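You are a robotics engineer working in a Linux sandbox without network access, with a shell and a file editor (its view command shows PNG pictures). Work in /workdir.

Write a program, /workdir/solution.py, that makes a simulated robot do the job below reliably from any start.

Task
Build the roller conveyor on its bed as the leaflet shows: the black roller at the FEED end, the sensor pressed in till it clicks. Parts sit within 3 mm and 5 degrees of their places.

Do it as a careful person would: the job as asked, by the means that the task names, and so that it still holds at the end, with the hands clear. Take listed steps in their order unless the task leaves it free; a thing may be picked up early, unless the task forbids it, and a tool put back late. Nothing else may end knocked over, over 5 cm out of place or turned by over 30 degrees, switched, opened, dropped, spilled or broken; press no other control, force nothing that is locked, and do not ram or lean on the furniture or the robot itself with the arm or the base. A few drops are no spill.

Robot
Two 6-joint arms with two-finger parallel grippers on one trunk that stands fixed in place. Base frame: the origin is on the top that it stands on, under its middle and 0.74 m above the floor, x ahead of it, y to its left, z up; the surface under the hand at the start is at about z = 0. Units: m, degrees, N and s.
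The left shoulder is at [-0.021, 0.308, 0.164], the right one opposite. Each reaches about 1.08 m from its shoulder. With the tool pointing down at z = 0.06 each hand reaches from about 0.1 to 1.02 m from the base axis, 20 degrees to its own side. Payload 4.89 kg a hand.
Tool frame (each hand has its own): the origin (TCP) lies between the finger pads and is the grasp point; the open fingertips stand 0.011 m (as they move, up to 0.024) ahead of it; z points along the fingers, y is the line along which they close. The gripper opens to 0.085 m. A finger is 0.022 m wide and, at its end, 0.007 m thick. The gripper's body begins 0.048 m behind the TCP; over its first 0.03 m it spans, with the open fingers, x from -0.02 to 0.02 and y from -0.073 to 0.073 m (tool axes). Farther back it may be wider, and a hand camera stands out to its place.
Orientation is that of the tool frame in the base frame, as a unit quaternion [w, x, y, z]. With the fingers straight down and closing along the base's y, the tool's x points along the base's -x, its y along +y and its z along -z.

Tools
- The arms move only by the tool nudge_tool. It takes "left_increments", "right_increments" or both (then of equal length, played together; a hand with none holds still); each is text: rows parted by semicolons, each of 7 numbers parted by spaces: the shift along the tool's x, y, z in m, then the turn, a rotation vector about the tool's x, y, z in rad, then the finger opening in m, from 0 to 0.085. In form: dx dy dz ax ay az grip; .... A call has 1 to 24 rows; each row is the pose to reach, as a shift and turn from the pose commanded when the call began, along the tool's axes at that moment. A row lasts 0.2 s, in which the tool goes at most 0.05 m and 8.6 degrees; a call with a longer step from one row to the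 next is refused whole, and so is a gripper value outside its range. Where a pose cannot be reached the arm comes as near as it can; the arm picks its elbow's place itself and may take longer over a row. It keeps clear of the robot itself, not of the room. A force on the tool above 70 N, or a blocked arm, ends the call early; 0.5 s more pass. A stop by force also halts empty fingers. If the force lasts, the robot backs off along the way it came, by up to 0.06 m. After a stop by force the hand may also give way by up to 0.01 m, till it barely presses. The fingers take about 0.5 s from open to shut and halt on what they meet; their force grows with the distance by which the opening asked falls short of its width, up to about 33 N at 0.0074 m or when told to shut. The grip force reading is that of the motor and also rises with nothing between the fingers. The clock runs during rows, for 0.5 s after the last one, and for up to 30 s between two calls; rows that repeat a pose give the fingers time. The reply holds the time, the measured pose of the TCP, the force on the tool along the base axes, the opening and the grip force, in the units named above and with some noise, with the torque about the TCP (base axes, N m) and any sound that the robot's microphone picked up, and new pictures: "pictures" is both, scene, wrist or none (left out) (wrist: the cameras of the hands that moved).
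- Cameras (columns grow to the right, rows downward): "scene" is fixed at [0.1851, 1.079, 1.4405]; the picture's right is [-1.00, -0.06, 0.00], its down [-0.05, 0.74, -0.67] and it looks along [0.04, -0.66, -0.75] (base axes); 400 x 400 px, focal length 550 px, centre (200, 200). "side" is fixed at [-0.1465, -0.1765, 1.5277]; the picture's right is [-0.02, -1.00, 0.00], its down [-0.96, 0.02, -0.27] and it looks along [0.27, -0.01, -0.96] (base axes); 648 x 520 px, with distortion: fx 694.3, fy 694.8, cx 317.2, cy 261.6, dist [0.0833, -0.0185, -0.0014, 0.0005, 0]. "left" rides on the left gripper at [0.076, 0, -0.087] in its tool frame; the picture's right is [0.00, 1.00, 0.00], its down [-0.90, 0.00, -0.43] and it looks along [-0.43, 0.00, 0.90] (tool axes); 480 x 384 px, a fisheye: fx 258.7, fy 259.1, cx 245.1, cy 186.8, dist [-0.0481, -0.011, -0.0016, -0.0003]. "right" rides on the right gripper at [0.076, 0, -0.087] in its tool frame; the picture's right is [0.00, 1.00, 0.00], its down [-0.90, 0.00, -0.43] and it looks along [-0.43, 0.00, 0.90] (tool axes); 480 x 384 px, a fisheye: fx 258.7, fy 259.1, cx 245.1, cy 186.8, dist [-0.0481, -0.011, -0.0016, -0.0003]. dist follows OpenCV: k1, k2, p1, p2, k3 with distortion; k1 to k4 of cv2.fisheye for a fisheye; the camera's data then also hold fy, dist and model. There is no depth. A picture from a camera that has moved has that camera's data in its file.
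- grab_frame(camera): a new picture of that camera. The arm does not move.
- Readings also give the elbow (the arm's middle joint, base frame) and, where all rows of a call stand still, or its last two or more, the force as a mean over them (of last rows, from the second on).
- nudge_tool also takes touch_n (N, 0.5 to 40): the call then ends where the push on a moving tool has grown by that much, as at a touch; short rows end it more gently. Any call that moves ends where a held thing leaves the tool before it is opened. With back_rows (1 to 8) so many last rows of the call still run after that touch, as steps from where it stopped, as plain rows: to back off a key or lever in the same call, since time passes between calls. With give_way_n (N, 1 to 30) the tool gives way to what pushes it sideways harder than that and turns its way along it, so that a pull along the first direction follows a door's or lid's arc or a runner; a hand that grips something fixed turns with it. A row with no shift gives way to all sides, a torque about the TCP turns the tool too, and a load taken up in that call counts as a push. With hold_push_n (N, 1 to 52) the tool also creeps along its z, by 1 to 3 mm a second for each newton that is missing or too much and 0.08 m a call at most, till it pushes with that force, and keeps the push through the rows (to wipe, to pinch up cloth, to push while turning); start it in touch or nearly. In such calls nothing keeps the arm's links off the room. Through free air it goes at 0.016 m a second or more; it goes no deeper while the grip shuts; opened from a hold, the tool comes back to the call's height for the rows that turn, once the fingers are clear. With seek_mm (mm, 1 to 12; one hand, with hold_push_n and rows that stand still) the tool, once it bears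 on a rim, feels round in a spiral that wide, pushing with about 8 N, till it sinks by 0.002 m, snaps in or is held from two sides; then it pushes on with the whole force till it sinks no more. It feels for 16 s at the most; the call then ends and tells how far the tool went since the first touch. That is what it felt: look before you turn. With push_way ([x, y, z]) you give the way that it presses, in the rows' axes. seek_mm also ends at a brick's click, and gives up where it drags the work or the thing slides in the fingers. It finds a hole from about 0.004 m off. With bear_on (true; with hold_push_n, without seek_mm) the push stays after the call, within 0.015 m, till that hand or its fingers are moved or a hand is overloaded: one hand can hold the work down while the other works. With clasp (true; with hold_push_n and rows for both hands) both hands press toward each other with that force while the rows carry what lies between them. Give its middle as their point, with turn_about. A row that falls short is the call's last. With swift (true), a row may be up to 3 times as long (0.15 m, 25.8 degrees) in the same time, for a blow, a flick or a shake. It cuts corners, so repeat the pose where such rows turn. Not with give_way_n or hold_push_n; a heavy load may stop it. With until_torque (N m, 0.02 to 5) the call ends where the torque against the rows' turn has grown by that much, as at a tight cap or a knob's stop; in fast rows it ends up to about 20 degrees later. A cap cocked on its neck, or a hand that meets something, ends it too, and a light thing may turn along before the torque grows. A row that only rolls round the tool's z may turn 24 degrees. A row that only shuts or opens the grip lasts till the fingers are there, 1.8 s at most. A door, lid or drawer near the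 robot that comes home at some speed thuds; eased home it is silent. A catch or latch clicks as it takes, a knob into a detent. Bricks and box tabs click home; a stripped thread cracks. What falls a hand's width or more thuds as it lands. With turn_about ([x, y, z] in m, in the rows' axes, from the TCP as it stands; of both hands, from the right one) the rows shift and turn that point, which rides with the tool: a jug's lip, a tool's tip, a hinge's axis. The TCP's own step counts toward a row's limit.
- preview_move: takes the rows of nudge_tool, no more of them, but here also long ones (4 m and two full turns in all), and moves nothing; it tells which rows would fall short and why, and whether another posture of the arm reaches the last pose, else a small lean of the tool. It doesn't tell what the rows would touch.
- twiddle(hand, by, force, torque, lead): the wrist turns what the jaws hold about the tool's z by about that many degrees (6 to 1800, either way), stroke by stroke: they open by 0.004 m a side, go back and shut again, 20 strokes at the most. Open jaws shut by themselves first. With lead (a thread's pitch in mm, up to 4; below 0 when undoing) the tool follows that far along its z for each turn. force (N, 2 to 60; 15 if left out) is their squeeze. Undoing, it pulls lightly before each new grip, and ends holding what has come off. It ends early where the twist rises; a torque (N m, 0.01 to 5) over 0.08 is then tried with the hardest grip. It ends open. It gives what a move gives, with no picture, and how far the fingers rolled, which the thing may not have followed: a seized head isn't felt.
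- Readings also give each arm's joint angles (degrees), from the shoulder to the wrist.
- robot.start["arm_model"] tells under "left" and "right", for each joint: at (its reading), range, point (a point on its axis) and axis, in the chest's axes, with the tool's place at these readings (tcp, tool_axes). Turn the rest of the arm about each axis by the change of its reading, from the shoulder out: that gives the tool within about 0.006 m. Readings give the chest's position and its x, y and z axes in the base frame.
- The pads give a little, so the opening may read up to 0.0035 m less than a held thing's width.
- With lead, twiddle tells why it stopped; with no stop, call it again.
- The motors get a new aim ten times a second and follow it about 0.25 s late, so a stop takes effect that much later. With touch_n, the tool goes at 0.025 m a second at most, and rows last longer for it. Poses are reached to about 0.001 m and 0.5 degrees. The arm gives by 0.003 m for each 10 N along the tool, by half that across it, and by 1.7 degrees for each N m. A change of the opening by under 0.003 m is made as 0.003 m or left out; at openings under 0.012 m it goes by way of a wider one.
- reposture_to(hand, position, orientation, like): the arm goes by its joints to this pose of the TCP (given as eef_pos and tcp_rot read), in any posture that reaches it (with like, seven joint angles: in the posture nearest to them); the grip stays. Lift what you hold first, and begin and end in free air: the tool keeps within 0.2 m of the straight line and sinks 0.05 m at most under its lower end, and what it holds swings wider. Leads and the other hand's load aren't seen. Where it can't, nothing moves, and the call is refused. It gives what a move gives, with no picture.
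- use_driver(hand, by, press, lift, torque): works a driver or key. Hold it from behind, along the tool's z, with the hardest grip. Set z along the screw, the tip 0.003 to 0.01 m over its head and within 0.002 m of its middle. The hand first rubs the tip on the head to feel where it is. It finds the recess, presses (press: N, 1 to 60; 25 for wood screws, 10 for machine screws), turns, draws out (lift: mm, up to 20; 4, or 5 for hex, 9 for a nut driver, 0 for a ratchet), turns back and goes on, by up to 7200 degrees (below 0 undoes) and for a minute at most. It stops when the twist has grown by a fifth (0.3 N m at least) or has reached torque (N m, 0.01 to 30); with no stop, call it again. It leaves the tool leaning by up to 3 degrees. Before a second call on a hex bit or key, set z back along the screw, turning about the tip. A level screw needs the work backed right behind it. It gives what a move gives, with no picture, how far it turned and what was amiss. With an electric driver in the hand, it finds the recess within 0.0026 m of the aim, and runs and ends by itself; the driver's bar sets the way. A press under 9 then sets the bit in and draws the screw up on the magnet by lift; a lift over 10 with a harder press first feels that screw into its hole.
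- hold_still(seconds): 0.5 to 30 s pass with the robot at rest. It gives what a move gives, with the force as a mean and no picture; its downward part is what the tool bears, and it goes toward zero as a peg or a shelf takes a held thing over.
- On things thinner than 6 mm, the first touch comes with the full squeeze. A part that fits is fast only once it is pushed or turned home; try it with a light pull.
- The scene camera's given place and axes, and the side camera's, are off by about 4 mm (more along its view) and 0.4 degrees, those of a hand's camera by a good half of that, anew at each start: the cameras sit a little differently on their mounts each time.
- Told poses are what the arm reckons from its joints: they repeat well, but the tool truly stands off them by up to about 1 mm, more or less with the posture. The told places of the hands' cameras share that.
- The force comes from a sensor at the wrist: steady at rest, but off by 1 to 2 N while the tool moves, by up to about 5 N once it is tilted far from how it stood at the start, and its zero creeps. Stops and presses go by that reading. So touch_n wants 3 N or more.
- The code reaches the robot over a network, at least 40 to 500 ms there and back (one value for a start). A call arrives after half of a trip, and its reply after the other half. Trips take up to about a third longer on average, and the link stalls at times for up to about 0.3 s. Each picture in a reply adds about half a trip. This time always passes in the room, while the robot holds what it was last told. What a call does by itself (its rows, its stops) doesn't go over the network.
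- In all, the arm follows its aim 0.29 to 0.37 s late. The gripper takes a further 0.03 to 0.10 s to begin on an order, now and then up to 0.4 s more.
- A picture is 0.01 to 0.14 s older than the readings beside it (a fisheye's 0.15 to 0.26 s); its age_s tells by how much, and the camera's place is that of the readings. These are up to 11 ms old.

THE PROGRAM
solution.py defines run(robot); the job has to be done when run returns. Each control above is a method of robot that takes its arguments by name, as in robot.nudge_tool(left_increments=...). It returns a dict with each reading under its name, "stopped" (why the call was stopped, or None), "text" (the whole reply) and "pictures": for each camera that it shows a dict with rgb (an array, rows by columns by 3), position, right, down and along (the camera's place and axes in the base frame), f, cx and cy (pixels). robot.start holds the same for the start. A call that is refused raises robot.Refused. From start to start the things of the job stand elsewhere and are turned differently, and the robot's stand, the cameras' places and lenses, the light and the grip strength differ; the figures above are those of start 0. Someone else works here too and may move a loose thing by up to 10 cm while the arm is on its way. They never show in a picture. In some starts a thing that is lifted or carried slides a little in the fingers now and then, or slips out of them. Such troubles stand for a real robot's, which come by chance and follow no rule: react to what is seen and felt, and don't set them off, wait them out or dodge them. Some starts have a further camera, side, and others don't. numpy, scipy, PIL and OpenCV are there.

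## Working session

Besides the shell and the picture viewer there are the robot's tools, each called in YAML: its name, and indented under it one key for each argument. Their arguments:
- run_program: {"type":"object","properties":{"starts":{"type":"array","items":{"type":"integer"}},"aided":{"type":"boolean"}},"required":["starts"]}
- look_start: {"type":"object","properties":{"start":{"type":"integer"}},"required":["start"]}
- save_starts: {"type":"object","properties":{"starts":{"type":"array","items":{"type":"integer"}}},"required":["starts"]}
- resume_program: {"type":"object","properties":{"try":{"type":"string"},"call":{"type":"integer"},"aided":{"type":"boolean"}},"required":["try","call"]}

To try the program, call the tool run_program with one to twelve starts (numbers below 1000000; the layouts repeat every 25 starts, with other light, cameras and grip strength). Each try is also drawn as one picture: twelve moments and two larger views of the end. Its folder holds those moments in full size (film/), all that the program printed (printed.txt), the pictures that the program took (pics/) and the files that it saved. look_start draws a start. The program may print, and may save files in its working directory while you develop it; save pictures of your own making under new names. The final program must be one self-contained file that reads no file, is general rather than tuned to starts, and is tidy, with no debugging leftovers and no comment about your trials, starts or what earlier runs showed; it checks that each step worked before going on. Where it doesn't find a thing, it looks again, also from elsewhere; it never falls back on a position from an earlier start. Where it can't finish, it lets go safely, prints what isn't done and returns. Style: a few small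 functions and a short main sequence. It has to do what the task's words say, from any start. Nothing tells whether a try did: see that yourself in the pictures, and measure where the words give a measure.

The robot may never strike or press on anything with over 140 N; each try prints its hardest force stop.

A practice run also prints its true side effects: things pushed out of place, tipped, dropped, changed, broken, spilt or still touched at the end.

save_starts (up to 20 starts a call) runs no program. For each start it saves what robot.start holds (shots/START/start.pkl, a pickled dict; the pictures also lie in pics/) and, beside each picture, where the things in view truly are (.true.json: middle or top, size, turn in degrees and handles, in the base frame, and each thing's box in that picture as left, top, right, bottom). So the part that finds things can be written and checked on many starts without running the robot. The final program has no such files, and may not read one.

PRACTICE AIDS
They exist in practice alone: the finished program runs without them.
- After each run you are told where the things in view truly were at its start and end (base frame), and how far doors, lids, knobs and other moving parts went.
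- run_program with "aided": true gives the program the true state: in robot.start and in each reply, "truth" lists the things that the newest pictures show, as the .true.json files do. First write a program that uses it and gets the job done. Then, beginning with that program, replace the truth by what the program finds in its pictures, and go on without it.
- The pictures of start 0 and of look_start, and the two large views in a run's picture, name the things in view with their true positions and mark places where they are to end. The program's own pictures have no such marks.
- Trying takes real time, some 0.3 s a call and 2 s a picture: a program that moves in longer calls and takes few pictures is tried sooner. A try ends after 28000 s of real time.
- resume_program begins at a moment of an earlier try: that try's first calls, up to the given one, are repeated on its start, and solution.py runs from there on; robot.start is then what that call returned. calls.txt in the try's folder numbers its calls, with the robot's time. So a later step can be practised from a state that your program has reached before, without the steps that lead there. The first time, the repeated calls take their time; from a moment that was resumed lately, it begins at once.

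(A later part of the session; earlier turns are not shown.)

View /workdir/dev/m1.png

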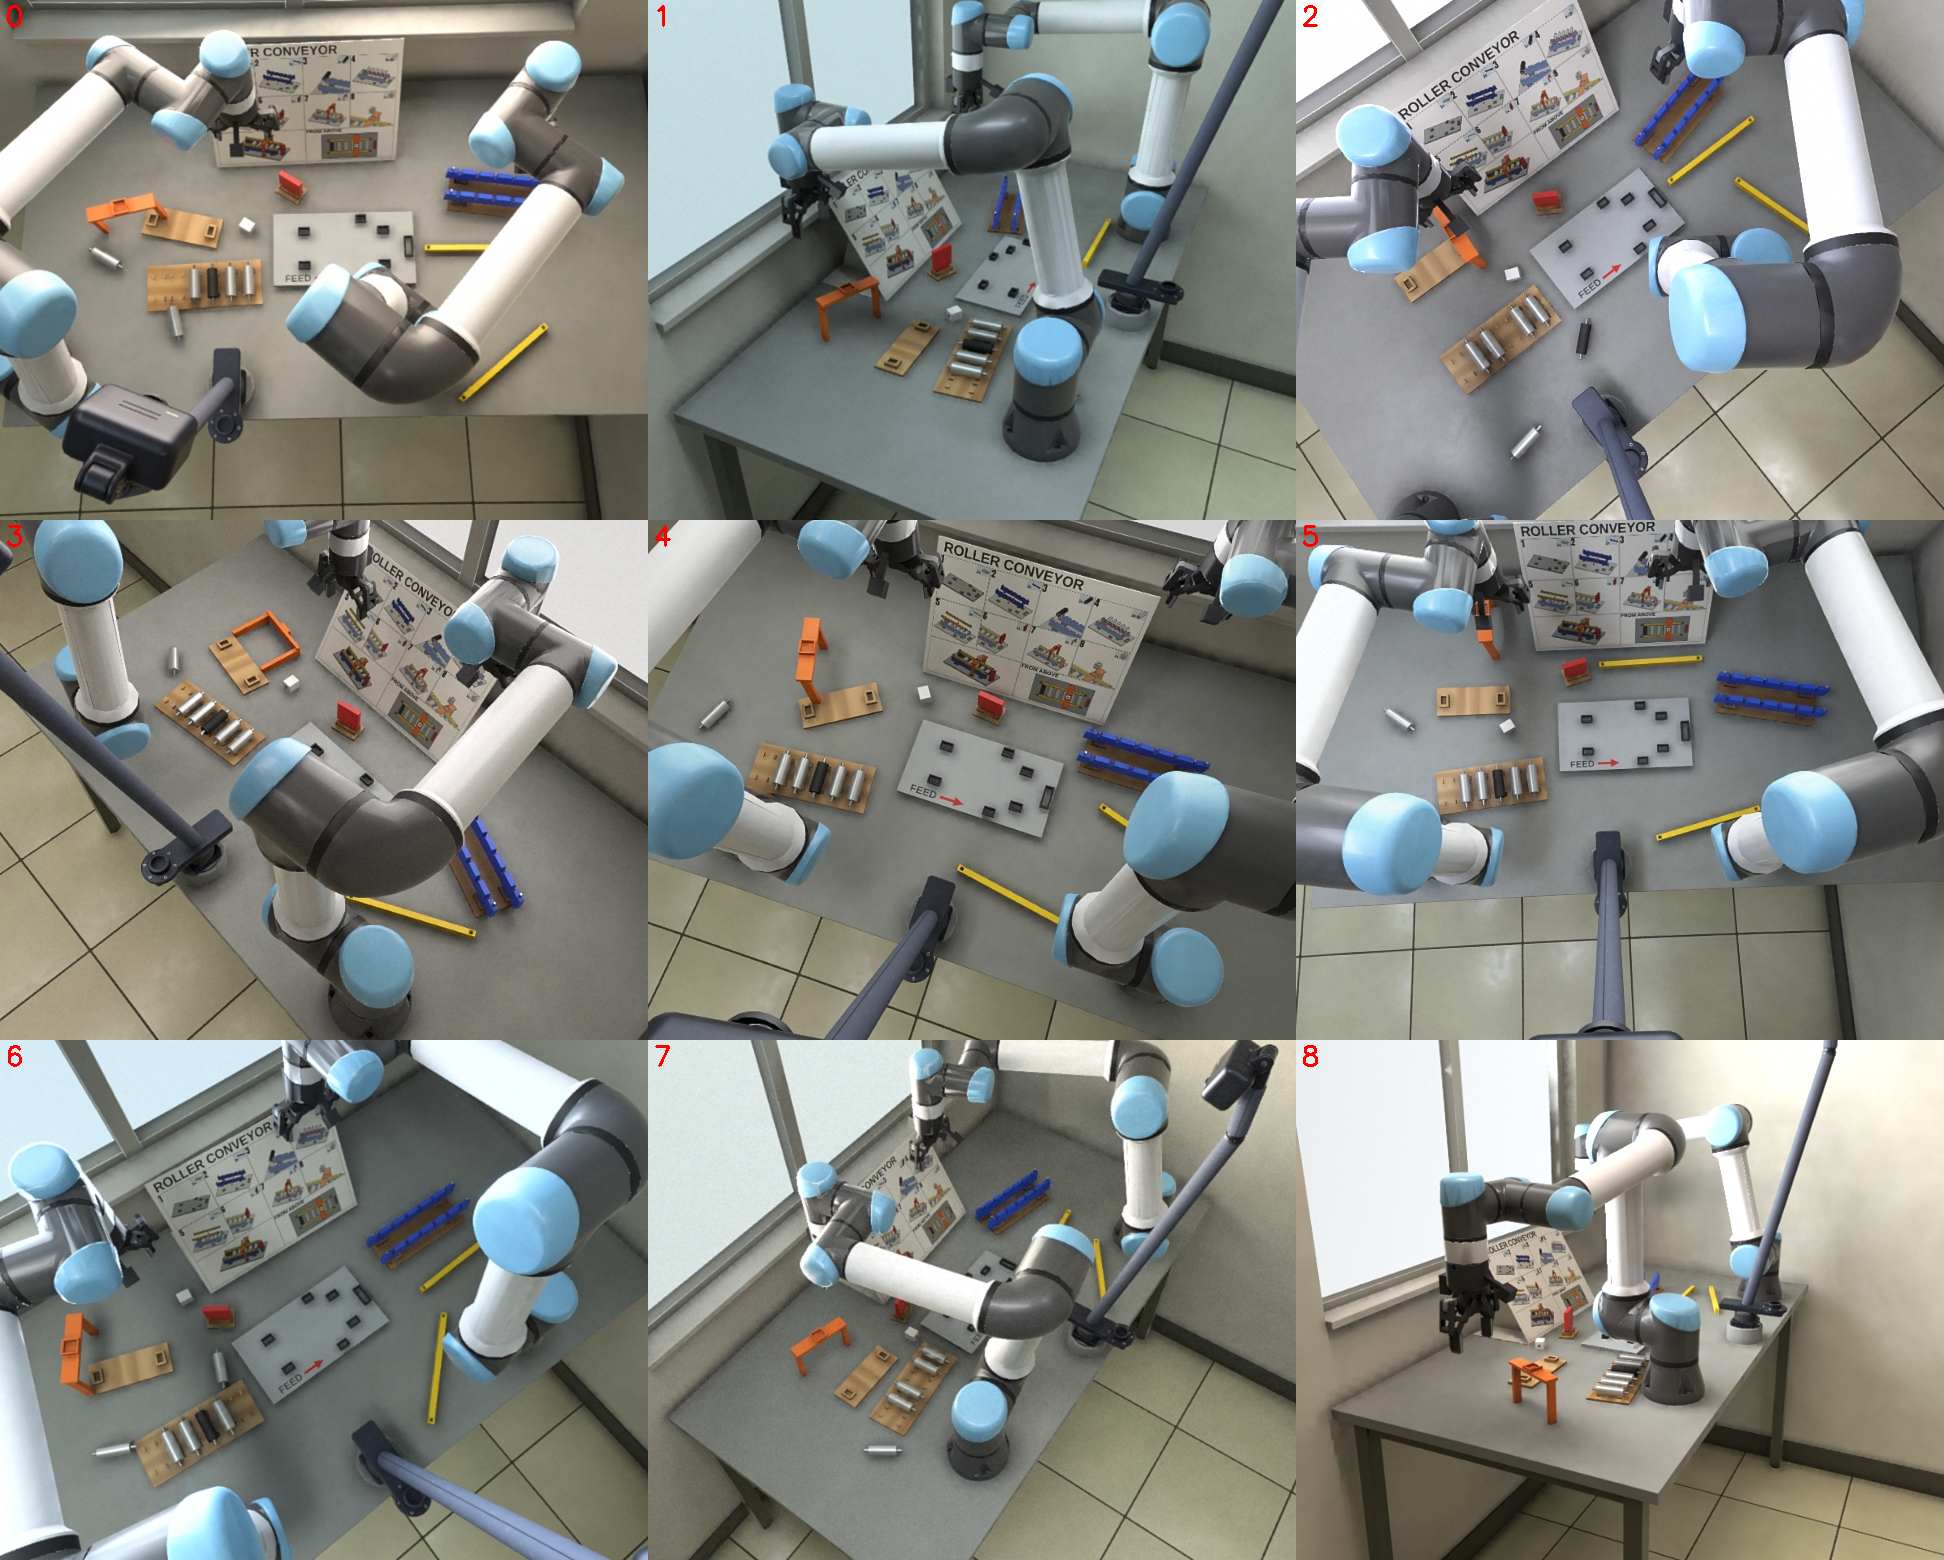

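View /workdir/dev/m2.png

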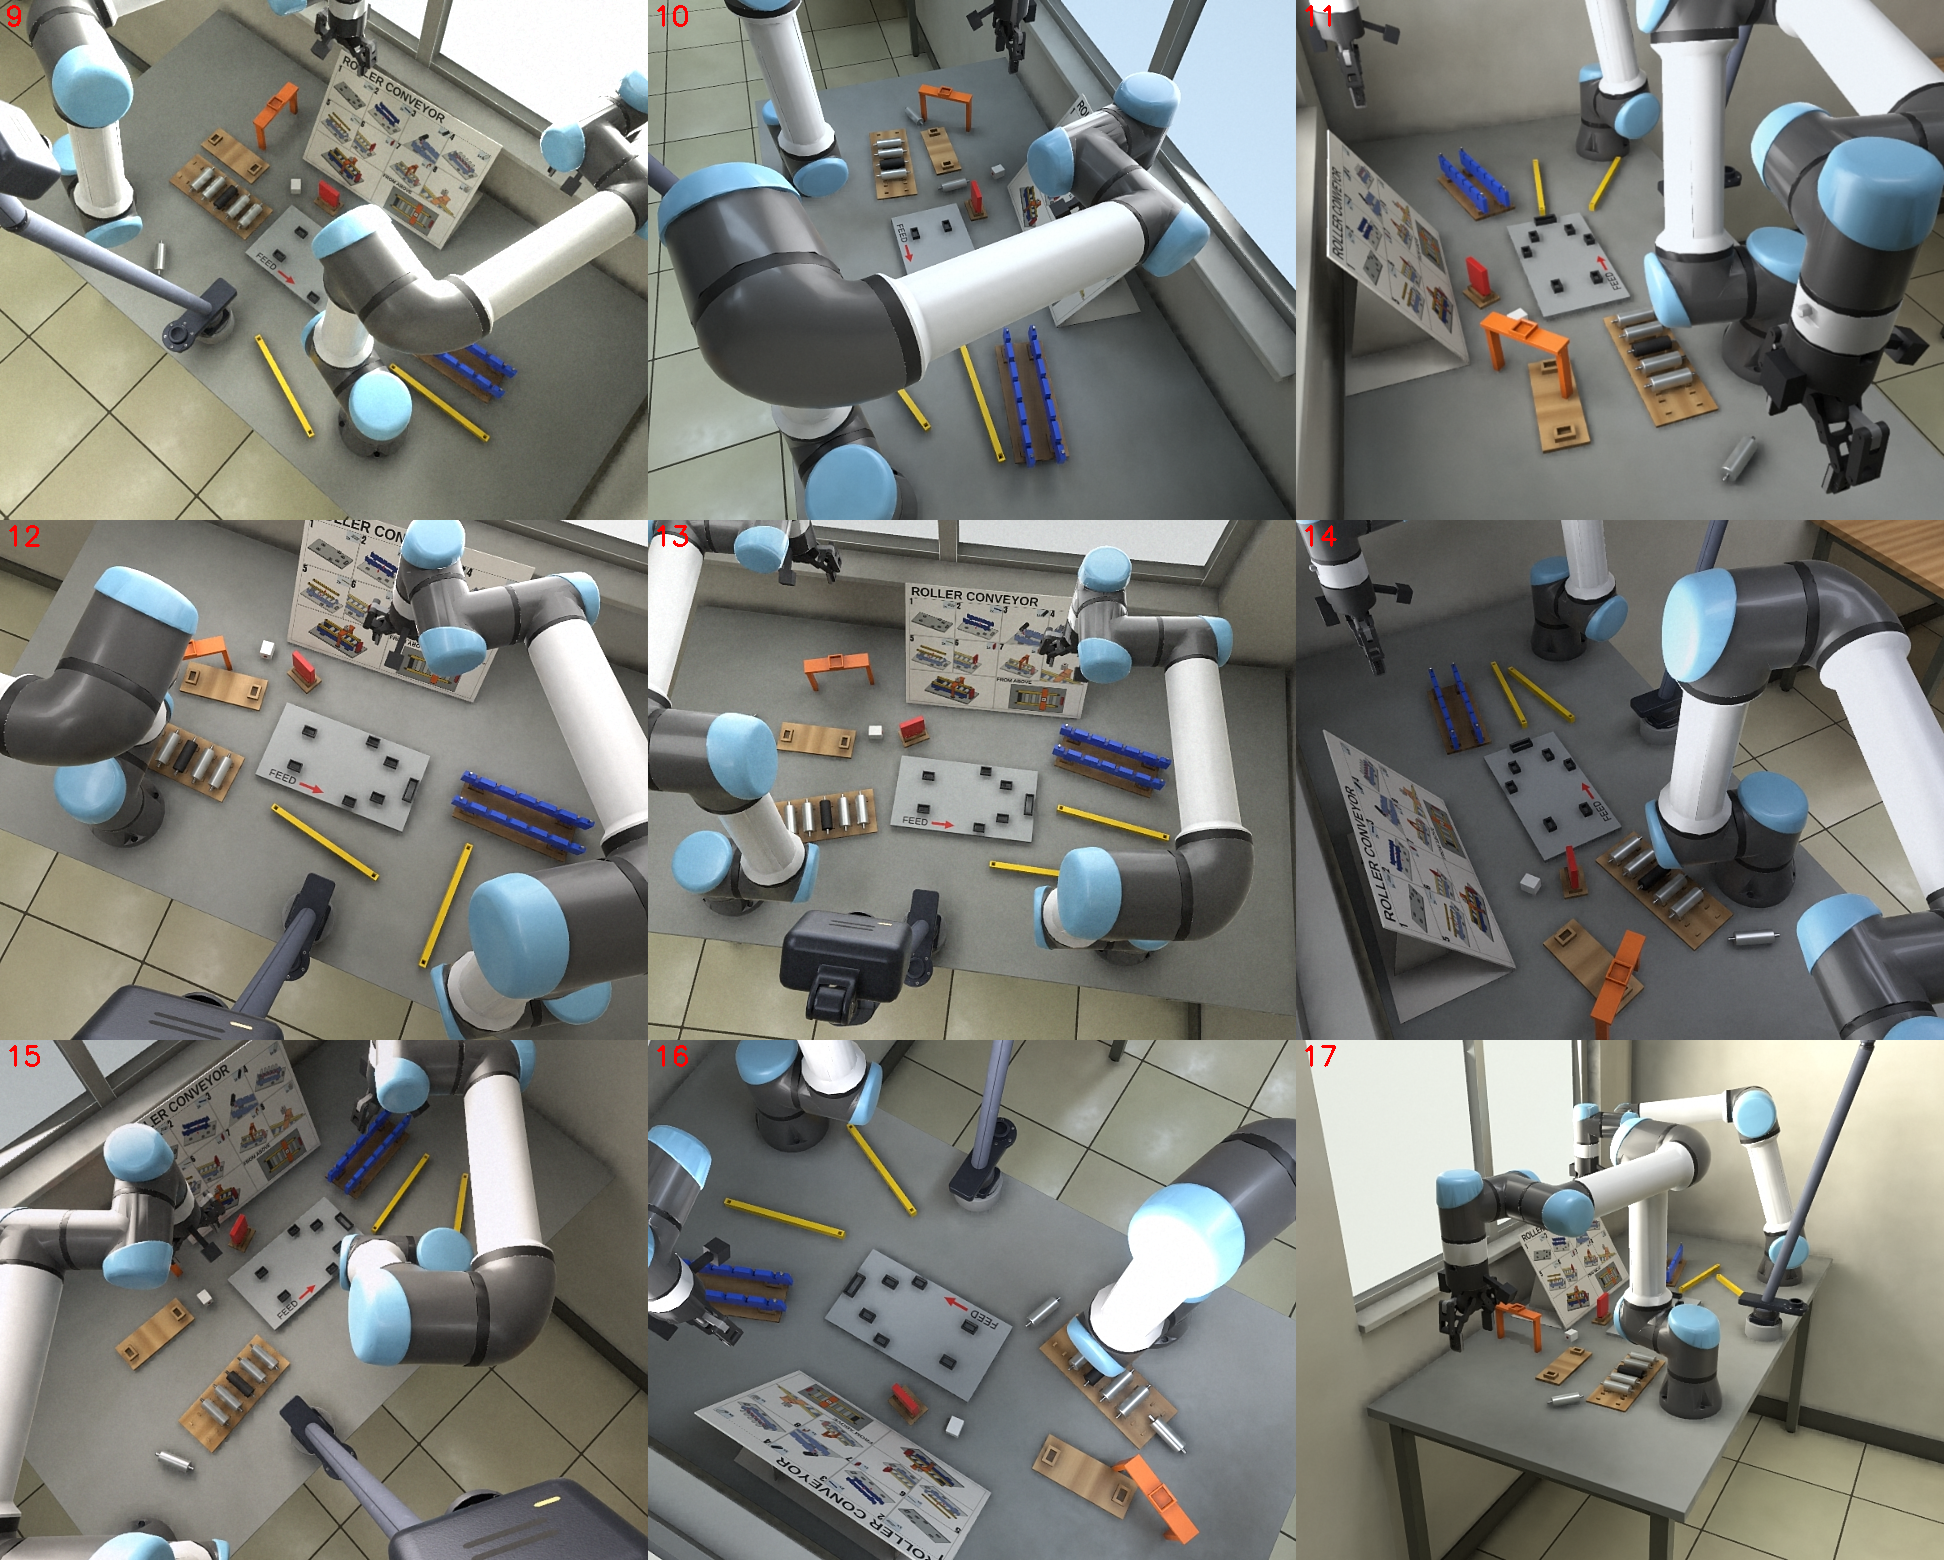

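```bash
cd /workdir; cat > dev/truth.py <<'E'
import json,glob
def truth(i):
    out=[]
    for f in sorted(glob.glob(f'shots/{i}/pics/*.true.json')):
        for t in json.load(open(f))['things']:
            if not any(o['name']==t['name'] and o['centre']==t['centre'] for o in out): out.append(t)
    return out
if __name__=='__main__':
    names=set()
    for i in range(25):
        for t in truth(i): names.add(t['name'])
    print(names)
    for n in ['sensor arch','counting sensor','end stop','leaflet','frame rack']:
        print(n)
        for i in range(25):
            for t in truth(i):
                if t['name']==n: print(' ',i,*t['centre'],'yaw',t['yaw'],'tilt',t['tilt'],*t['foot_top_z'], {k:v for k,v in t.items() if k not in('name','centre','yaw','tilt','foot_top_z','box','size')} or '')
E
python3 dev/truth.py
```

```text
{'leaflet', 'drive roller', 'end stop', 'side frame', 'conveyor bed', 'sensor arch', 'slotted block', 'guide rail', 'frame rack', 'arch stand', 'counting sensor', 'roller cradle', 'roller'}
sensor arch
  0 0.38 0.229 0.062 yaw 12.0 tilt 3 0.0 0.124 
  1 0.564 0.307 0.058 yaw -26.0 tilt 0 0.0 0.116 
  2 0.5 0.006 0.058 yaw 86.0 tilt 0 0.0 0.116 
  3 0.478 0.36 0.013 yaw -10.0 tilt 86 -0.007 0.033 
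  4 0.427 0.415 0.062 yaw 106.0 tilt 3 0.0 0.124 
  5 0.587 0.263 0.058 yaw 94.0 tilt 0 0.0 0.116 
  6 0.542 0.375 0.062 yaw 60.0 tilt 3 0.0 0.124 
  7 0.532 0.436 0.058 yaw 167.0 tilt 0 0.0 0.116 
  8 0.305 0.656 0.058 yaw -114.0 tilt 0 0.0 0.116 
  9 0.491 0.235 0.058 yaw 95.0 tilt 0 0.0 0.116 
  10 0.456 0.516 0.058 yaw -125.0 tilt 0 0.0 0.116 
  11 0.452 0.344 0.062 yaw 40.0 tilt 3 0.0 0.124 
  12 0.388 0.414 0.058 yaw -145.0 tilt 0 0.0 0.116 
  13 0.563 0.278 0.058 yaw 15.0 tilt 0 0.0 0.116 
  14 0.406 0.518 0.058 yaw 129.0 tilt 0 0.0 0.116 
  15 0.557 -0.009 0.058 yaw 96.0 tilt 0 0.0 0.116 
  16 0.386 0.561 0.062 yaw -24.0 tilt 3 0.0 0.124 
  17 0.584 0.365 0.058 yaw 82.0 tilt 0 0.0 0.116 
  18 0.522 0.439 0.062 yaw -30.0 tilt 3 0.0 0.124 
  19 0.41 0.581 0.062 yaw -62.0 tilt 3 0.0 0.124 
  20 0.496 0.461 0.062 yaw -9.0 tilt 3 0.0 0.124 
  21 0.427 0.365 0.058 yaw -28.0 tilt 0 0.0 0.116 
  22 0.551 0.374 0.058 yaw -159.0 tilt 0 0.0 0.116 
  23 0.387 0.314 0.058 yaw -23.0 tilt 0 0.0 0.116 
  24 0.461 0.451 0.062 yaw -109.0 tilt 3 0.0 0.124 
counting sensor
  0 0.367 -0.03 0.012 yaw 36.0 tilt 90 0.0 0.024 
  1 0.367 0.17 0.012 yaw 50.0 tilt 90 0.0 0.024 
  2 0.373 -0.03 0.012 yaw -85.0 tilt 90 0.0 0.024 
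  3 0.435 0.222 0.012 yaw 3.0 tilt 90 0.0 0.024 
  4 0.451 0.177 0.012 yaw 25.0 tilt 90 0.0 0.024 
  5 0.34 0.232 0.012 yaw -66.0 tilt 90 0.0 0.024 
  6 0.549 0.136 0.012 yaw -99.0 tilt 90 0.0 0.024 
  7 0.391 0.25 0.012 yaw -164.0 tilt 90 0.0 0.024 
  8 0.496 0.312 0.012 yaw 104.0 tilt 90 0.0 0.024 
  9 0.39 0.085 0.012 yaw -145.0 tilt 90 0.0 0.024 
  10 0.533 0.282 0.012 yaw 86.0 tilt 90 0.0 0.024 
  11 0.441 0.201 0.012 yaw 24.0 tilt 90 0.0 0.024 
  12 0.489 0.295 0.012 yaw 128.0 tilt 90 0.0 0.024 
  13 0.444 0.179 0.012 yaw -95.0 tilt 90 0.0 0.024 
  14 0.439 0.246 0.012 yaw -70.0 tilt 90 0.0 0.024 
  15 0.395 -0.022 0.012 yaw 21.0 tilt 90 0.0 0.024 
  16 0.446 0.212 0.012 yaw -172.0 tilt 90 0.0 0.024 
  17 0.471 0.274 0.012 yaw 134.0 tilt 90 0.0 0.024 
  18 0.393 0.38 0.012 yaw 143.0 tilt 90 0.0 0.024 
  19 0.345 0.307 0.012 yaw -127.0 tilt 90 0.0 0.024 
  20 0.42 0.267 0.012 yaw 37.0 tilt 90 0.0 0.024 
  21 0.409 0.213 0.012 yaw 47.0 tilt 90 0.0 0.024 
  22 0.427 0.226 0.012 yaw 26.0 tilt 90 0.0 0.024 
  23 0.46 0.035 0.012 yaw 118.0 tilt 90 0.0 0.024 
  24 0.426 0.263 0.012 yaw -80.0 tilt 90 0.0 0.024 
end stop
  0 0.454 -0.132 0.044 yaw -34.0 tilt 0 0.008 0.08 
  1 0.476 0.018 0.044 yaw -25.0 tilt 0 0.008 0.08 
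  2 0.455 -0.191 0.044 yaw -30.0 tilt 0 0.008 0.08 
  3 0.45 0.044 0.044 yaw 11.0 tilt 0 0.008 0.08 
  4 0.461 0.028 0.044 yaw -8.0 tilt 0 0.008 0.08 
  5 0.467 0.062 0.044 yaw 15.0 tilt 0 0.008 0.08 
  6 0.458 0.097 0.044 yaw -33.0 tilt 0 0.008 0.08 
  7 0.459 0.204 0.044 yaw 15.0 tilt 0 0.008 0.08 
  8 0.471 0.194 0.044 yaw 14.0 tilt 0 0.008 0.08 
  9 0.41 -0.005 0.044 yaw 0.0 tilt 0 0.008 0.08 
  10 0.438 0.181 0.044 yaw -2.0 tilt 0 0.008 0.08 
  11 0.489 0.101 0.044 yaw 22.0 tilt 0 0.008 0.08 
  12 0.464 0.199 0.044 yaw -26.0 tilt 0 0.008 0.08 
  13 0.452 0.091 0.044 yaw 30.0 tilt 0 0.008 0.08 
  14 0.367 0.275 0.044 yaw -17.0 tilt 0 0.008 0.08 
  15 0.455 -0.187 0.044 yaw 22.0 tilt 0 0.008 0.08 
  16 0.455 0.116 0.044 yaw -16.0 tilt 0 0.008 0.08 
  17 0.445 0.13 0.044 yaw 2.0 tilt 0 0.008 0.08 
  18 0.465 0.226 0.044 yaw 11.0 tilt 0 0.008 0.08 
  19 0.391 0.206 0.044 yaw 1.0 tilt 0 0.008 0.08 
  20 0.471 0.049 0.044 yaw 32.0 tilt 0 0.008 0.08 
  21 0.413 0.119 0.044 yaw -10.0 tilt 0 0.008 0.08 
  22 0.463 0.101 0.044 yaw -17.0 tilt 0 0.008 0.08 
  23 0.446 -0.053 0.044 yaw 4.0 tilt 0 0.008 0.08 
  24 0.477 0.114 0.044 yaw 13.0 tilt 0 0.008 0.08 
leaflet
  0 0.618 -0.165 0.133 yaw -88.0 tilt 0 0.0 0.265 
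  1 0.636 -0.023 0.133 yaw -90.0 tilt 0 0.0 0.265 
  3 0.627 0.038 0.133 yaw -91.0 tilt 0 0.0 0.265 
  4 0.602 -0.008 0.133 yaw -90.0 tilt 0 0.0 0.265 
  5 0.629 -0.05 0.133 yaw -90.0 tilt 0 0.0 0.265 
  6 0.613 -0.13 0.133 yaw -92.0 tilt 0 0.0 0.265 
  7 0.622 0.007 0.133 yaw -88.0 tilt 0 0.0 0.265 
  8 0.629 0.1 0.133 yaw -90.0 tilt 0 0.0 0.265 
  9 0.571 -0.076 0.133 yaw -87.0 tilt 0 0.0 0.265 
  10 0.617 0.013 0.133 yaw -95.0 tilt 0 0.0 0.265 
  11 0.635 0.063 0.133 yaw -90.0 tilt 0 0.0 0.265 
  12 0.63 0.06 0.133 yaw -88.0 tilt 0 0.0 0.265 
  13 0.635 -0.086 0.133 yaw -89.0 tilt 0 0.0 0.265 
  14 0.615 0.17 0.133 yaw -92.0 tilt 0 0.0 0.265 
  16 0.603 0.114 0.133 yaw -91.0 tilt 0 0.0 0.265 
  17 0.604 0.024 0.133 yaw -91.0 tilt 0 0.0 0.265 
  18 0.619 0.122 0.133 yaw -93.0 tilt 0 0.0 0.265 
  19 0.566 -0.012 0.133 yaw -94.0 tilt 0 0.0 0.265 
  20 0.634 0.136 0.133 yaw -91.0 tilt 0 0.0 0.265 
  21 0.559 0.004 0.133 yaw -89.0 tilt 0 0.0 0.265 
  22 0.624 0.021 0.133 yaw -92.0 tilt 0 0.0 0.265 
  24 0.63 0.036 0.133 yaw -88.0 tilt 0 0.0 0.265 
frame rack
  0 0.432 -0.612 0.009 yaw -99.0 tilt 0 0.0 0.018 
  1 0.438 -0.35 0.009 yaw -75.0 tilt 0 0.0 0.018 
  2 0.44 -0.566 0.009 yaw -77.0 tilt 0 0.0 0.018 
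  4 0.439 -0.309 0.009 yaw -90.0 tilt 0 0.0 0.018 
  8 0.41 -0.227 0.009 yaw -78.0 tilt 0 0.0 0.018 
  10 0.389 -0.312 0.009 yaw -100.0 tilt 0 0.0 0.018 
  11 0.433 -0.293 0.009 yaw -76.0 tilt 0 0.0 0.018 
  13 0.44 -0.369 0.009 yaw -103.0 tilt 0 0.0 0.018 
  14 0.396 -0.272 0.009 yaw -97.0 tilt 0 0.0 0.018 
  15 0.404 -0.572 0.009 yaw -82.0 tilt 0 0.0 0.018 
  16 0.442 -0.307 0.009 yaw -68.0 tilt 0 0.0 0.018 
  17 0.416 -0.292 0.009 yaw -79.0 tilt 0 0.0 0.018 
  21 0.381 -0.267 0.009 yaw -90.0 tilt 0 0.0 0.018 
  23 0.451 -0.499 0.009 yaw -94.0 tilt 0 0.0 0.018 
  24 0.415 -0.317 0.009 yaw -95.0 tilt 0 0.0 0.018 
```

```bash
cd /workdir; python3 - <<'E'
import sys; sys.path.insert(0,'dev')
from truth import truth
sz={}
for i in range(25):
    for t in truth(i): sz[t['name']]=t['size']
print(sz)
for n in ['conveyor bed','roller cradle','arch stand']:
    print(n, '; '.join(f"{i}:{t['centre'][0]},{t['centre'][1]},{t['centre'][2]},{t['yaw']:.0f}" for i in range(25) for t in truth(i) if t['name']==n))
print('rails')
for i in range(25):
    print(i,'; '.join(f"{t['centre'][0]},{t['centre'][1]},{t['centre'][2]},y{t['yaw']:.0f},t{t['tilt']}" for t in truth(i) if t['name']=='guide rail'),' | fr', '; '.join(f"{t['centre'][0]},{t['centre'][1]},y{t['yaw']:.0f},t{t['tilt']}" for t in truth(i) if t['name']=='side frame'))
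print('loose rollers')
for i in range(25):
    R=[t for t in truth(i) if 'roller' in t['name'] and 'cradle' not in t['name']]
    print(i,len(R),'; '.join(f"{'D' if 'drive' in t['name'] else ''}{t['centre'][0]},{t['centre'][1]},{t['centre'][2]},y{t['yaw']:.0f},t{t['tilt']}" for t in R if not(t['centre'][2]==0.018 and t['tilt']==3)))
E
```

```text
{'side frame': [0.256, 0.01, 0.062], 'guide rail': [0.252, 0.012, 0.016], 'drive roller': [0.024, 0.09, 0.024], 'roller': [0.024, 0.09, 0.024], 'sensor arch': [0.032, 0.146, 0.116], 'end stop': [0.012, 0.056, 0.072], 'counting sensor': [0.024, 0.024, 0.03], 'leaflet': [0.42, 0.193, 0.265], 'slotted block': [0.044, 0.064, 0.018], 'frame rack': [0.23, 0.1, 0.018], 'arch stand': [0.07, 0.176, 0.018], 'conveyor bed': [0.32, 0.17, 0.024], 'roller cradle': [0.256, 0.104, 0.012]}
conveyor bed 12:0.31,0.05,0.012,-90; 14:0.31,0.05,0.012,-90; 19:0.26,0.1,0.012,-90
roller cradle 18:0.272,0.435,0.006,-82
arch stand 1:0.41,0.315,0.009,0; 2:0.496,0.095,0.009,0; 3:0.384,0.358,0.009,-10; 4:0.369,0.345,0.009,33; 5:0.41,0.315,0.009,0; 6:0.479,0.318,0.009,-19; 7:0.41,0.415,0.009,0; 9:0.36,0.265,0.009,0; 10:0.41,0.415,0.009,0; 13:0.41,0.315,0.009,0; 15:0.41,0.115,0.009,0; 18:0.49,0.471,0.009,14; 20:0.456,0.406,0.009,-14; 22:0.41,0.415,0.009,0; 23:0.41,0.215,0.009,0
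rails
0 0.046,-0.587,0.008,y-51,t0; 0.305,-0.56,0.008,y-91,t0  | fr 0.405,-0.608,y-99,t0; 0.459,-0.616,y-99,t0
1 0.155,-0.292,0.008,y91,t0; 0.283,-0.375,0.008,y-68,t0  | fr 0.412,-0.357,y-75,t0; 0.464,-0.342,y-75,t0
2 0.111,-0.598,0.008,y-166,t0; 0.323,-0.568,0.008,y-90,t0  | fr 0.413,-0.573,y-77,t0; 0.466,-0.56,y-77,t0
3 0.134,-0.069,0.008,y62,t0; 0.228,-0.362,0.008,y-60,t0  | fr 0.386,-0.353,y-113,t0; 0.436,-0.375,y-113,t0
4 0.093,-0.141,0.008,y81,t0; 0.289,-0.377,0.008,y72,t0  | fr 0.412,-0.309,y-90,t0; 0.466,-0.309,y-90,t0
5 0.49,-0.122,0.008,y-89,t0; 0.087,-0.236,0.008,y104,t0  | fr 0.356,-0.392,y-102,t0; 0.409,-0.404,y-102,t0
6 0.246,-0.442,0.008,y93,t0; 0.081,-0.228,0.008,y-47,t0  | fr 0.343,-0.408,y-91,t0; 0.397,-0.409,y-91,t0
7 0.08,-0.222,0.008,y124,t0; 0.258,-0.258,0.008,y-82,t0  | fr 0.402,-0.3,y-102,t0; 0.455,-0.311,y-102,t0
8 0.183,-0.293,0.008,y112,t0; 0.283,-0.262,0.008,y-87,t0  | fr 0.383,-0.233,y-78,t0; 0.436,-0.221,y-78,t0
9 0.187,-0.499,0.008,y92,t0; -0.002,-0.221,0.008,y-110,t0  | fr 0.267,-0.466,y-85,t0; 0.321,-0.462,y-85,t0
10 0.139,-0.196,0.008,y111,t0; 0.295,-0.281,0.008,y-89,t0  | fr 0.362,-0.308,y-100,t0; 0.415,-0.317,y-100,t0
11 0.119,-0.229,0.008,y-125,t0; 0.281,-0.269,0.008,y-101,t0  | fr 0.407,-0.3,y-76,t0; 0.46,-0.286,y-76,t0
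12 0.125,-0.236,0.008,y177,t0; 0.149,0.027,0.008,y77,t0  | fr 0.314,-0.307,y-92,t0; 0.368,-0.309,y-92,t0
13 0.293,-0.386,0.008,y81,t0; 0.162,-0.249,0.008,y89,t0  | fr 0.413,-0.363,y-103,t0; 0.466,-0.375,y-103,t0
14 0.194,-0.25,0.008,y102,t0; 0.261,-0.288,0.008,y-95,t0  | fr 0.369,-0.268,y-97,t0; 0.423,-0.275,y-97,t0
15 0.122,-0.606,0.008,y-55,t0; 0.271,-0.556,0.008,y-78,t0  | fr 0.377,-0.576,y-82,t0; 0.43,-0.569,y-82,t0
16 0.064,-0.196,0.008,y65,t0; 0.26,-0.299,0.008,y-76,t0  | fr 0.417,-0.317,y-68,t0; 0.467,-0.297,y-68,t0
17 0.151,-0.238,0.008,y137,t0; 0.292,-0.283,0.008,y-100,t0  | fr 0.39,-0.297,y-79,t0; 0.442,-0.287,y-79,t0
18 0.083,-0.199,0.008,y-93,t0; 0.281,-0.24,0.008,y89,t0  | fr 0.358,-0.25,y-90,t0; 0.412,-0.25,y-90,t0
19 0.026,-0.216,0.008,y122,t0; 0.188,-0.202,0.008,y-115,t0  | fr 0.338,-0.222,y-92,t0; 0.392,-0.224,y-92,t0
20 0.118,0.015,0.008,y-83,t0; 0.215,-0.339,0.008,y-55,t0  | fr 0.341,-0.288,y-93,t0; 0.395,-0.29,y-93,t0
21 -0.018,-0.178,0.008,y-63,t0; 0.094,-0.213,0.008,y81,t0  | fr 0.354,-0.267,y-90,t0; 0.408,-0.267,y-90,t0
22 0.135,-0.2,0.008,y-90,t0; 0.229,-0.251,0.008,y-65,t0  | fr 0.402,-0.296,y-102,t0; 0.455,-0.307,y-102,t0
23 0.221,-0.542,0.008,y180,t0; 0.079,-0.172,0.008,y126,t0  | fr 0.424,-0.497,y-94,t0; 0.478,-0.501,y-94,t0
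24 0.061,-0.239,0.008,y133,t0; 0.212,-0.254,0.008,y-102,t0  | fr 0.388,-0.315,y-95,t0; 0.441,-0.319,y-95,t0
loose rollers
0 6 0.295,0.286,0.012,y-31,t0; 0.147,0.126,0.015,y103,t6
1 6 0.063,0.307,0.012,y93,t0
2 6 D0.161,-0.066,0.012,y-138,t0; 0.067,0.158,0.012,y9,t0
3 6 0.273,0.466,0.012,y-36,t0
4 6 0.261,0.59,0.012,y69,t102
5 6 0.367,0.489,0.012,y143,t0
6 6 0.361,0.16,0.012,y68,t0; 0.344,0.426,0.012,y153,t0
7 6 D0.151,0.301,0.012,y-36,t0; 0.244,0.552,0.012,y124,t0
8 6 
9 6 0.035,0.203,0.012,y132,t0
10 6 0.406,0.272,0.012,y-88,t0; 0.373,0.568,0.012,y19,t79
11 6 0.212,0.594,0.012,y-58,t0
12 6 0.317,0.604,0.012,y113,t0
13 6 0.418,0.49,0.012,y56,t0
14 6 0.147,0.531,0.012,y-114,t0
15 6 0.157,0.256,0.012,y-64,t56
16 6 0.169,0.245,0.012,y-108,t169; 0.262,0.546,0.016,y-16,t8
17 6 0.323,0.561,0.012,y-45,t0
18 6 0.198,0.605,0.012,y150,t0
19 6 0.181,0.61,0.012,y-134,t0
20 6 0.33,0.577,0.012,y-58,t0
21 6 0.073,0.558,0.012,y-133,t0
22 6 0.235,0.592,0.012,y-87,t0
23 6 
24 6 0.279,0.229,0.012,y-98,t124; 0.274,0.582,0.012,y-153,t0
```

```bash
cd /workdir; cat > dev/base.py <<'E'
import numpy as np, cv2, pickle
from scipy.spatial.transform import Rotation as Rot

def quat_R(q): return Rot.from_quat([q[1],q[2],q[3],q[0]]).as_matrix()
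def Rz(d): return Rot.from_euler('z',d,degrees=True).as_matrix()
def Ry(d): return Rot.from_euler('y',d,degrees=True).as_matrix()
def Rx(d): return Rot.from_euler('x',d,degrees=True).as_matrix()
DOWN=np.diag([-1.,1,-1])
class H:
    def __init__(s,robot):
        s.r=robot; s.last=robot.start; s.grip={'left':0.085,'right':0.085}; s.n=0; s.shots=[]
    def pose(s,h): return np.array(s.last[h+'_eef_pos']),quat_R(s.last[h+'_tcp_rot'])
    def move(s,h,p=None,R=None,grip=None,step=0.045,**kw):
        p0,R0=s.pose(h)
        p=p0 if p is None else np.array(p,float); R=R0 if R is None else R
        if grip is not None: s.grip[h]=grip
        while True:
            p0,R0=s.pose(h)
            d=R0.T@(p-p0); rv=Rot.from_matrix(R0.T@R).as_rotvec()
            n=int(max(1,np.ceil(np.linalg.norm(d)/step),np.ceil(np.linalg.norm(rv)/0.14)))
            rows=[' '.join(f'{v:.5f}' for v in [*(d*k/n),*(rv*k/n),s.grip[h]]) for k in range(1,min(n,24)+1)]
            s.last=s.r.nudge_tool(**{h+'_increments':';'.join(rows)},**kw)
            if s.last['stopped']: print('STOP',s.last['stopped'])
            if n<=24 or s.last['stopped']: break
        p0,R0=s.pose(h)
        if np.linalg.norm(p0-p)>0.004: print('short',h,p,p0,s.last['text'][-300:])
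        return s.last
    def snap(s,h,tag=''):
        r=s.r.grab_frame(camera=h); pic=dict(r['pictures'][h]); pic['tag']=tag; pic['truth']=r.get('truth'); pic['cam']=h
        pic['read']={k:v for k,v in s.last.items() if k not in('pictures','text','truth')}
        s.shots.append(pic); return pic
    def save(s,name='shots.pkl'): pickle.dump(s.shots,open(name,'wb'))
    def look(s,h,target,dist,R,tag=''):
        cam=np.array(target)-dist*(R@np.array([-0.43,0,0.903]))
        s.move(h,cam-R@np.array([0.076,0,-0.087]),R)
        return s.snap(h,tag)
E
cat dev/base.py > solution.py; cat >> solution.py <<'E'
def run(robot):
    h=H(robot)
    print(robot.start.get('truth') and len(robot.start['truth']))
    import os,sys; print(os.getcwd(), os.listdir('.'), os.path.exists('/workdir/dev'))
    h.move('right',[0.42,-0.2,0.32])
    R=Ry(-32)@DOWN
    cy=-0.086
    h.look('right',[0.62,cy,0.135],0.30,R,'all')
    for (x,z) in [(0.645,0.19),(0.605,0.125),(0.565,0.06)]:
        for y in ([-0.15,-0.05,0.05,0.15] if z>0.1 else [-0.1,0.1]):
            h.look('right',[x,cy+y,z],0.165 if z>0.1 else 0.2,R,f'{y} {z}')
    h.move('right',[0.42,-0.2,0.32],DOWN)
    print(h.last['text'])
    h.save()
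E
```

```text
(no output)
```

run_program:
  starts: [13]
  aided: true

```text
start 13: the program ran to its end; ended at 27 s after 24 calls; force stops 0; side effects: none; picture: runs/003_start13/film.png
truly, at the start (base frame, m): side frame middle [0.413, -0.363, 0.039], turned -103.0 degrees; guide rail middle [0.293, -0.386, 0.008], turned 81.0 degrees; side frame middle [0.466, -0.375, 0.039], turned -103.0 degrees; guide rail middle [0.162, -0.249, 0.008], turned 89.0 degrees; drive roller middle [0.228, 0.255, 0.018], turned -74.0 degrees; roller middle [0.239, 0.216, 0.018], turned -74.0 degrees; roller middle [0.25, 0.178, 0.018], turned -74.0 degrees; roller middle [0.418, 0.49, 0.012], turned 56.0 degrees; roller middle [0.206, 0.332, 0.018], turned -74.0 degrees; roller middle [0.217, 0.293, 0.018], turned -74.0 degrees; sensor arch middle [0.563, 0.278, 0.058], turned 15.0 degrees; end stop middle [0.452, 0.091, 0.044], turned 30.0 degrees; counting sensor middle [0.444, 0.179, 0.012], turned -95.0 degrees; leaflet middle [0.635, -0.086, 0.133], turned -89.0 degrees; frame rack middle [0.44, -0.369, 0.009], turned -103.0 degrees; arch stand middle [0.41, 0.315, 0.009], turned 0.0 degrees
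truly, at the end (base frame, m): side frame middle [0.413, -0.363, 0.039], turned -103.0 degrees; guide rail middle [0.293, -0.386, 0.008], turned 81.0 degrees; side frame middle [0.466, -0.375, 0.039], turned -103.0 degrees; guide rail middle [0.162, -0.249, 0.008], turned 89.0 degrees; drive roller middle [0.228, 0.255, 0.018], turned -74.0 degrees; roller middle [0.239, 0.216, 0.018], turned -74.0 degrees; roller middle [0.25, 0.178, 0.018], turned -74.0 degrees; roller middle [0.418, 0.49, 0.012], turned 56.0 degrees; roller middle [0.206, 0.332, 0.018], turned -74.0 degrees; roller middle [0.217, 0.293, 0.018], turned -74.0 degrees; sensor arch middle [0.563, 0.278, 0.058], turned 15.0 degrees; end stop middle [0.452, 0.091, 0.044], turned 30.0 degrees; counting sensor middle [0.444, 0.179, 0.012], turned -95.0 degrees; leaflet middle [0.635, -0.086, 0.133], turned -89.0 degrees; frame rack middle [0.44, -0.369, 0.009], turned -103.0 degrees; conveyor bed middle [0.31, -0.05, 0.012], turned -90.0 degrees
16
/workdir/runs/003_start13 ['.link', 'solution.py', 'printed.txt', 'pics'] True
time_s: 26.6
left_eef_pos: [0.6383, 0.3103, 0.3207]
left_tcp_rot: [0.0, 0.0, 1.0, 0.0]
left_ft_force: [0.0, -0.4, 0.4]
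left_wrist_torque: [0.06, 0.01, -0.01]
left_grip_width: 0.0853
left_finger_force: 0.0
left_joint angles: [-2.4, 11.1, 0.0, 81.6, 92.7, 90.0, -2.4]
left_elbow: [0.1419, 0.416, 0.581]
right_eef_pos: [0.4188, -0.2022, 0.3189]
right_tcp_rot: [0.005, -0.001, 1.0, 0.006]
right_ft_force: [0.2, 0.4, 0.0]
right_wrist_torque: [-0.06, 0.05, 0.0]
right_grip_width: 0.0853
right_finger_force: 0.0
right_joint angles: [12.3, -13.2, 0.0, 105.8, 93.3, 89.4, 12.2]
right_elbow: [-0.0368, -0.4341, 0.5781]
right joints allow a turn about the tool's z of: [160.0, -180.0]
chest position: [-0.0001, 0.0002, 0.1639]
chest axes: [[1.0, -0.0001, 0.0], [0.0001, 1.0, 0.0], [0.0, 0.0, 1.0]]
```

```bash
cd /workdir; ls runs/003_start13 runs/003_start13/pics | head -60; cat runs/003_start13/calls.txt | head -8 | cut -c1-200; cat > dev/view.py <<'E'
import pickle,sys,cv2,numpy as np
def undist(pic,f=420,W=640,Hh=520,rot=True):
    K=np.array([[pic['f'],0,pic['cx']],[0,pic['fy'],pic['cy']],[0,0,1]])
    P=np.array([[f,0,W/2],[0,f,Hh/2],[0,0,1]])
    m1,m2=cv2.fisheye.initUndistortRectifyMap(K,np.array(pic['dist']),np.eye(3),P,(W,Hh),cv2.CV_32FC1)
    im=cv2.remap(pic['rgb'],m1,m2,cv2.INTER_CUBIC)
    return im[::-1,::-1] if rot else im
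def tile(ims,cols,out):
    h=max(i.shape[0] for i in ims); w=max(i.shape[1] for i in ims)
    rows=(len(ims)+cols-1)//cols
    M=np.zeros((h*rows,w*cols,3),np.uint8)
    for k,im in enumerate(ims):
        if im.ndim==2: im=np.dstack([im]*3)
        M[k//cols*h:k//cols*h+im.shape[0],k%cols*w:k%cols*w+im.shape[1]]=im
    cv2.imwrite(out,M[:,:,::-1])
E
python3 - <<'E'
import sys; sys.path.insert(0,'/workdir/dev')
from view import *
S=pickle.load(open('/workdir/runs/003_start13/shots.pkl','rb'))
order=[4,3,2,1,8,7,6,5,10,9]
tile([undist(S[i],f=640,W=480,Hh=440) for i in order],4,'/workdir/dev/v.png')
E
```

```text
runs/003_start13:
calls.txt
film
film.png
pics
printed.txt
shots.pkl
solution.py

runs/003_start13/pics:
000_left.json
000_left.png
000_right.json
000_right.png
000_scene.json
000_scene.png
000_side.json
000_side.png
003_right.json
003_right.png
006_right.json
006_right.png
008_right.json
008_right.png
010_right.json
010_right.png
013_right.json
013_right.png
015_right.json
015_right.png
017_right.json
017_right.png
020_right.json
020_right.png
022_right.json
022_right.png
024_right.json
024_right.png
027_right.json
027_right.png
1 1.4 s nudge_tool
2 3.0 s nudge_tool
3 3.3 s grab_frame
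4 5.3 s nudge_tool
5 5.5 s grab_frame
6 7.2 s nudge_tool
7 7.4 s grab_frame
8 9.0 s nudge_tool
```

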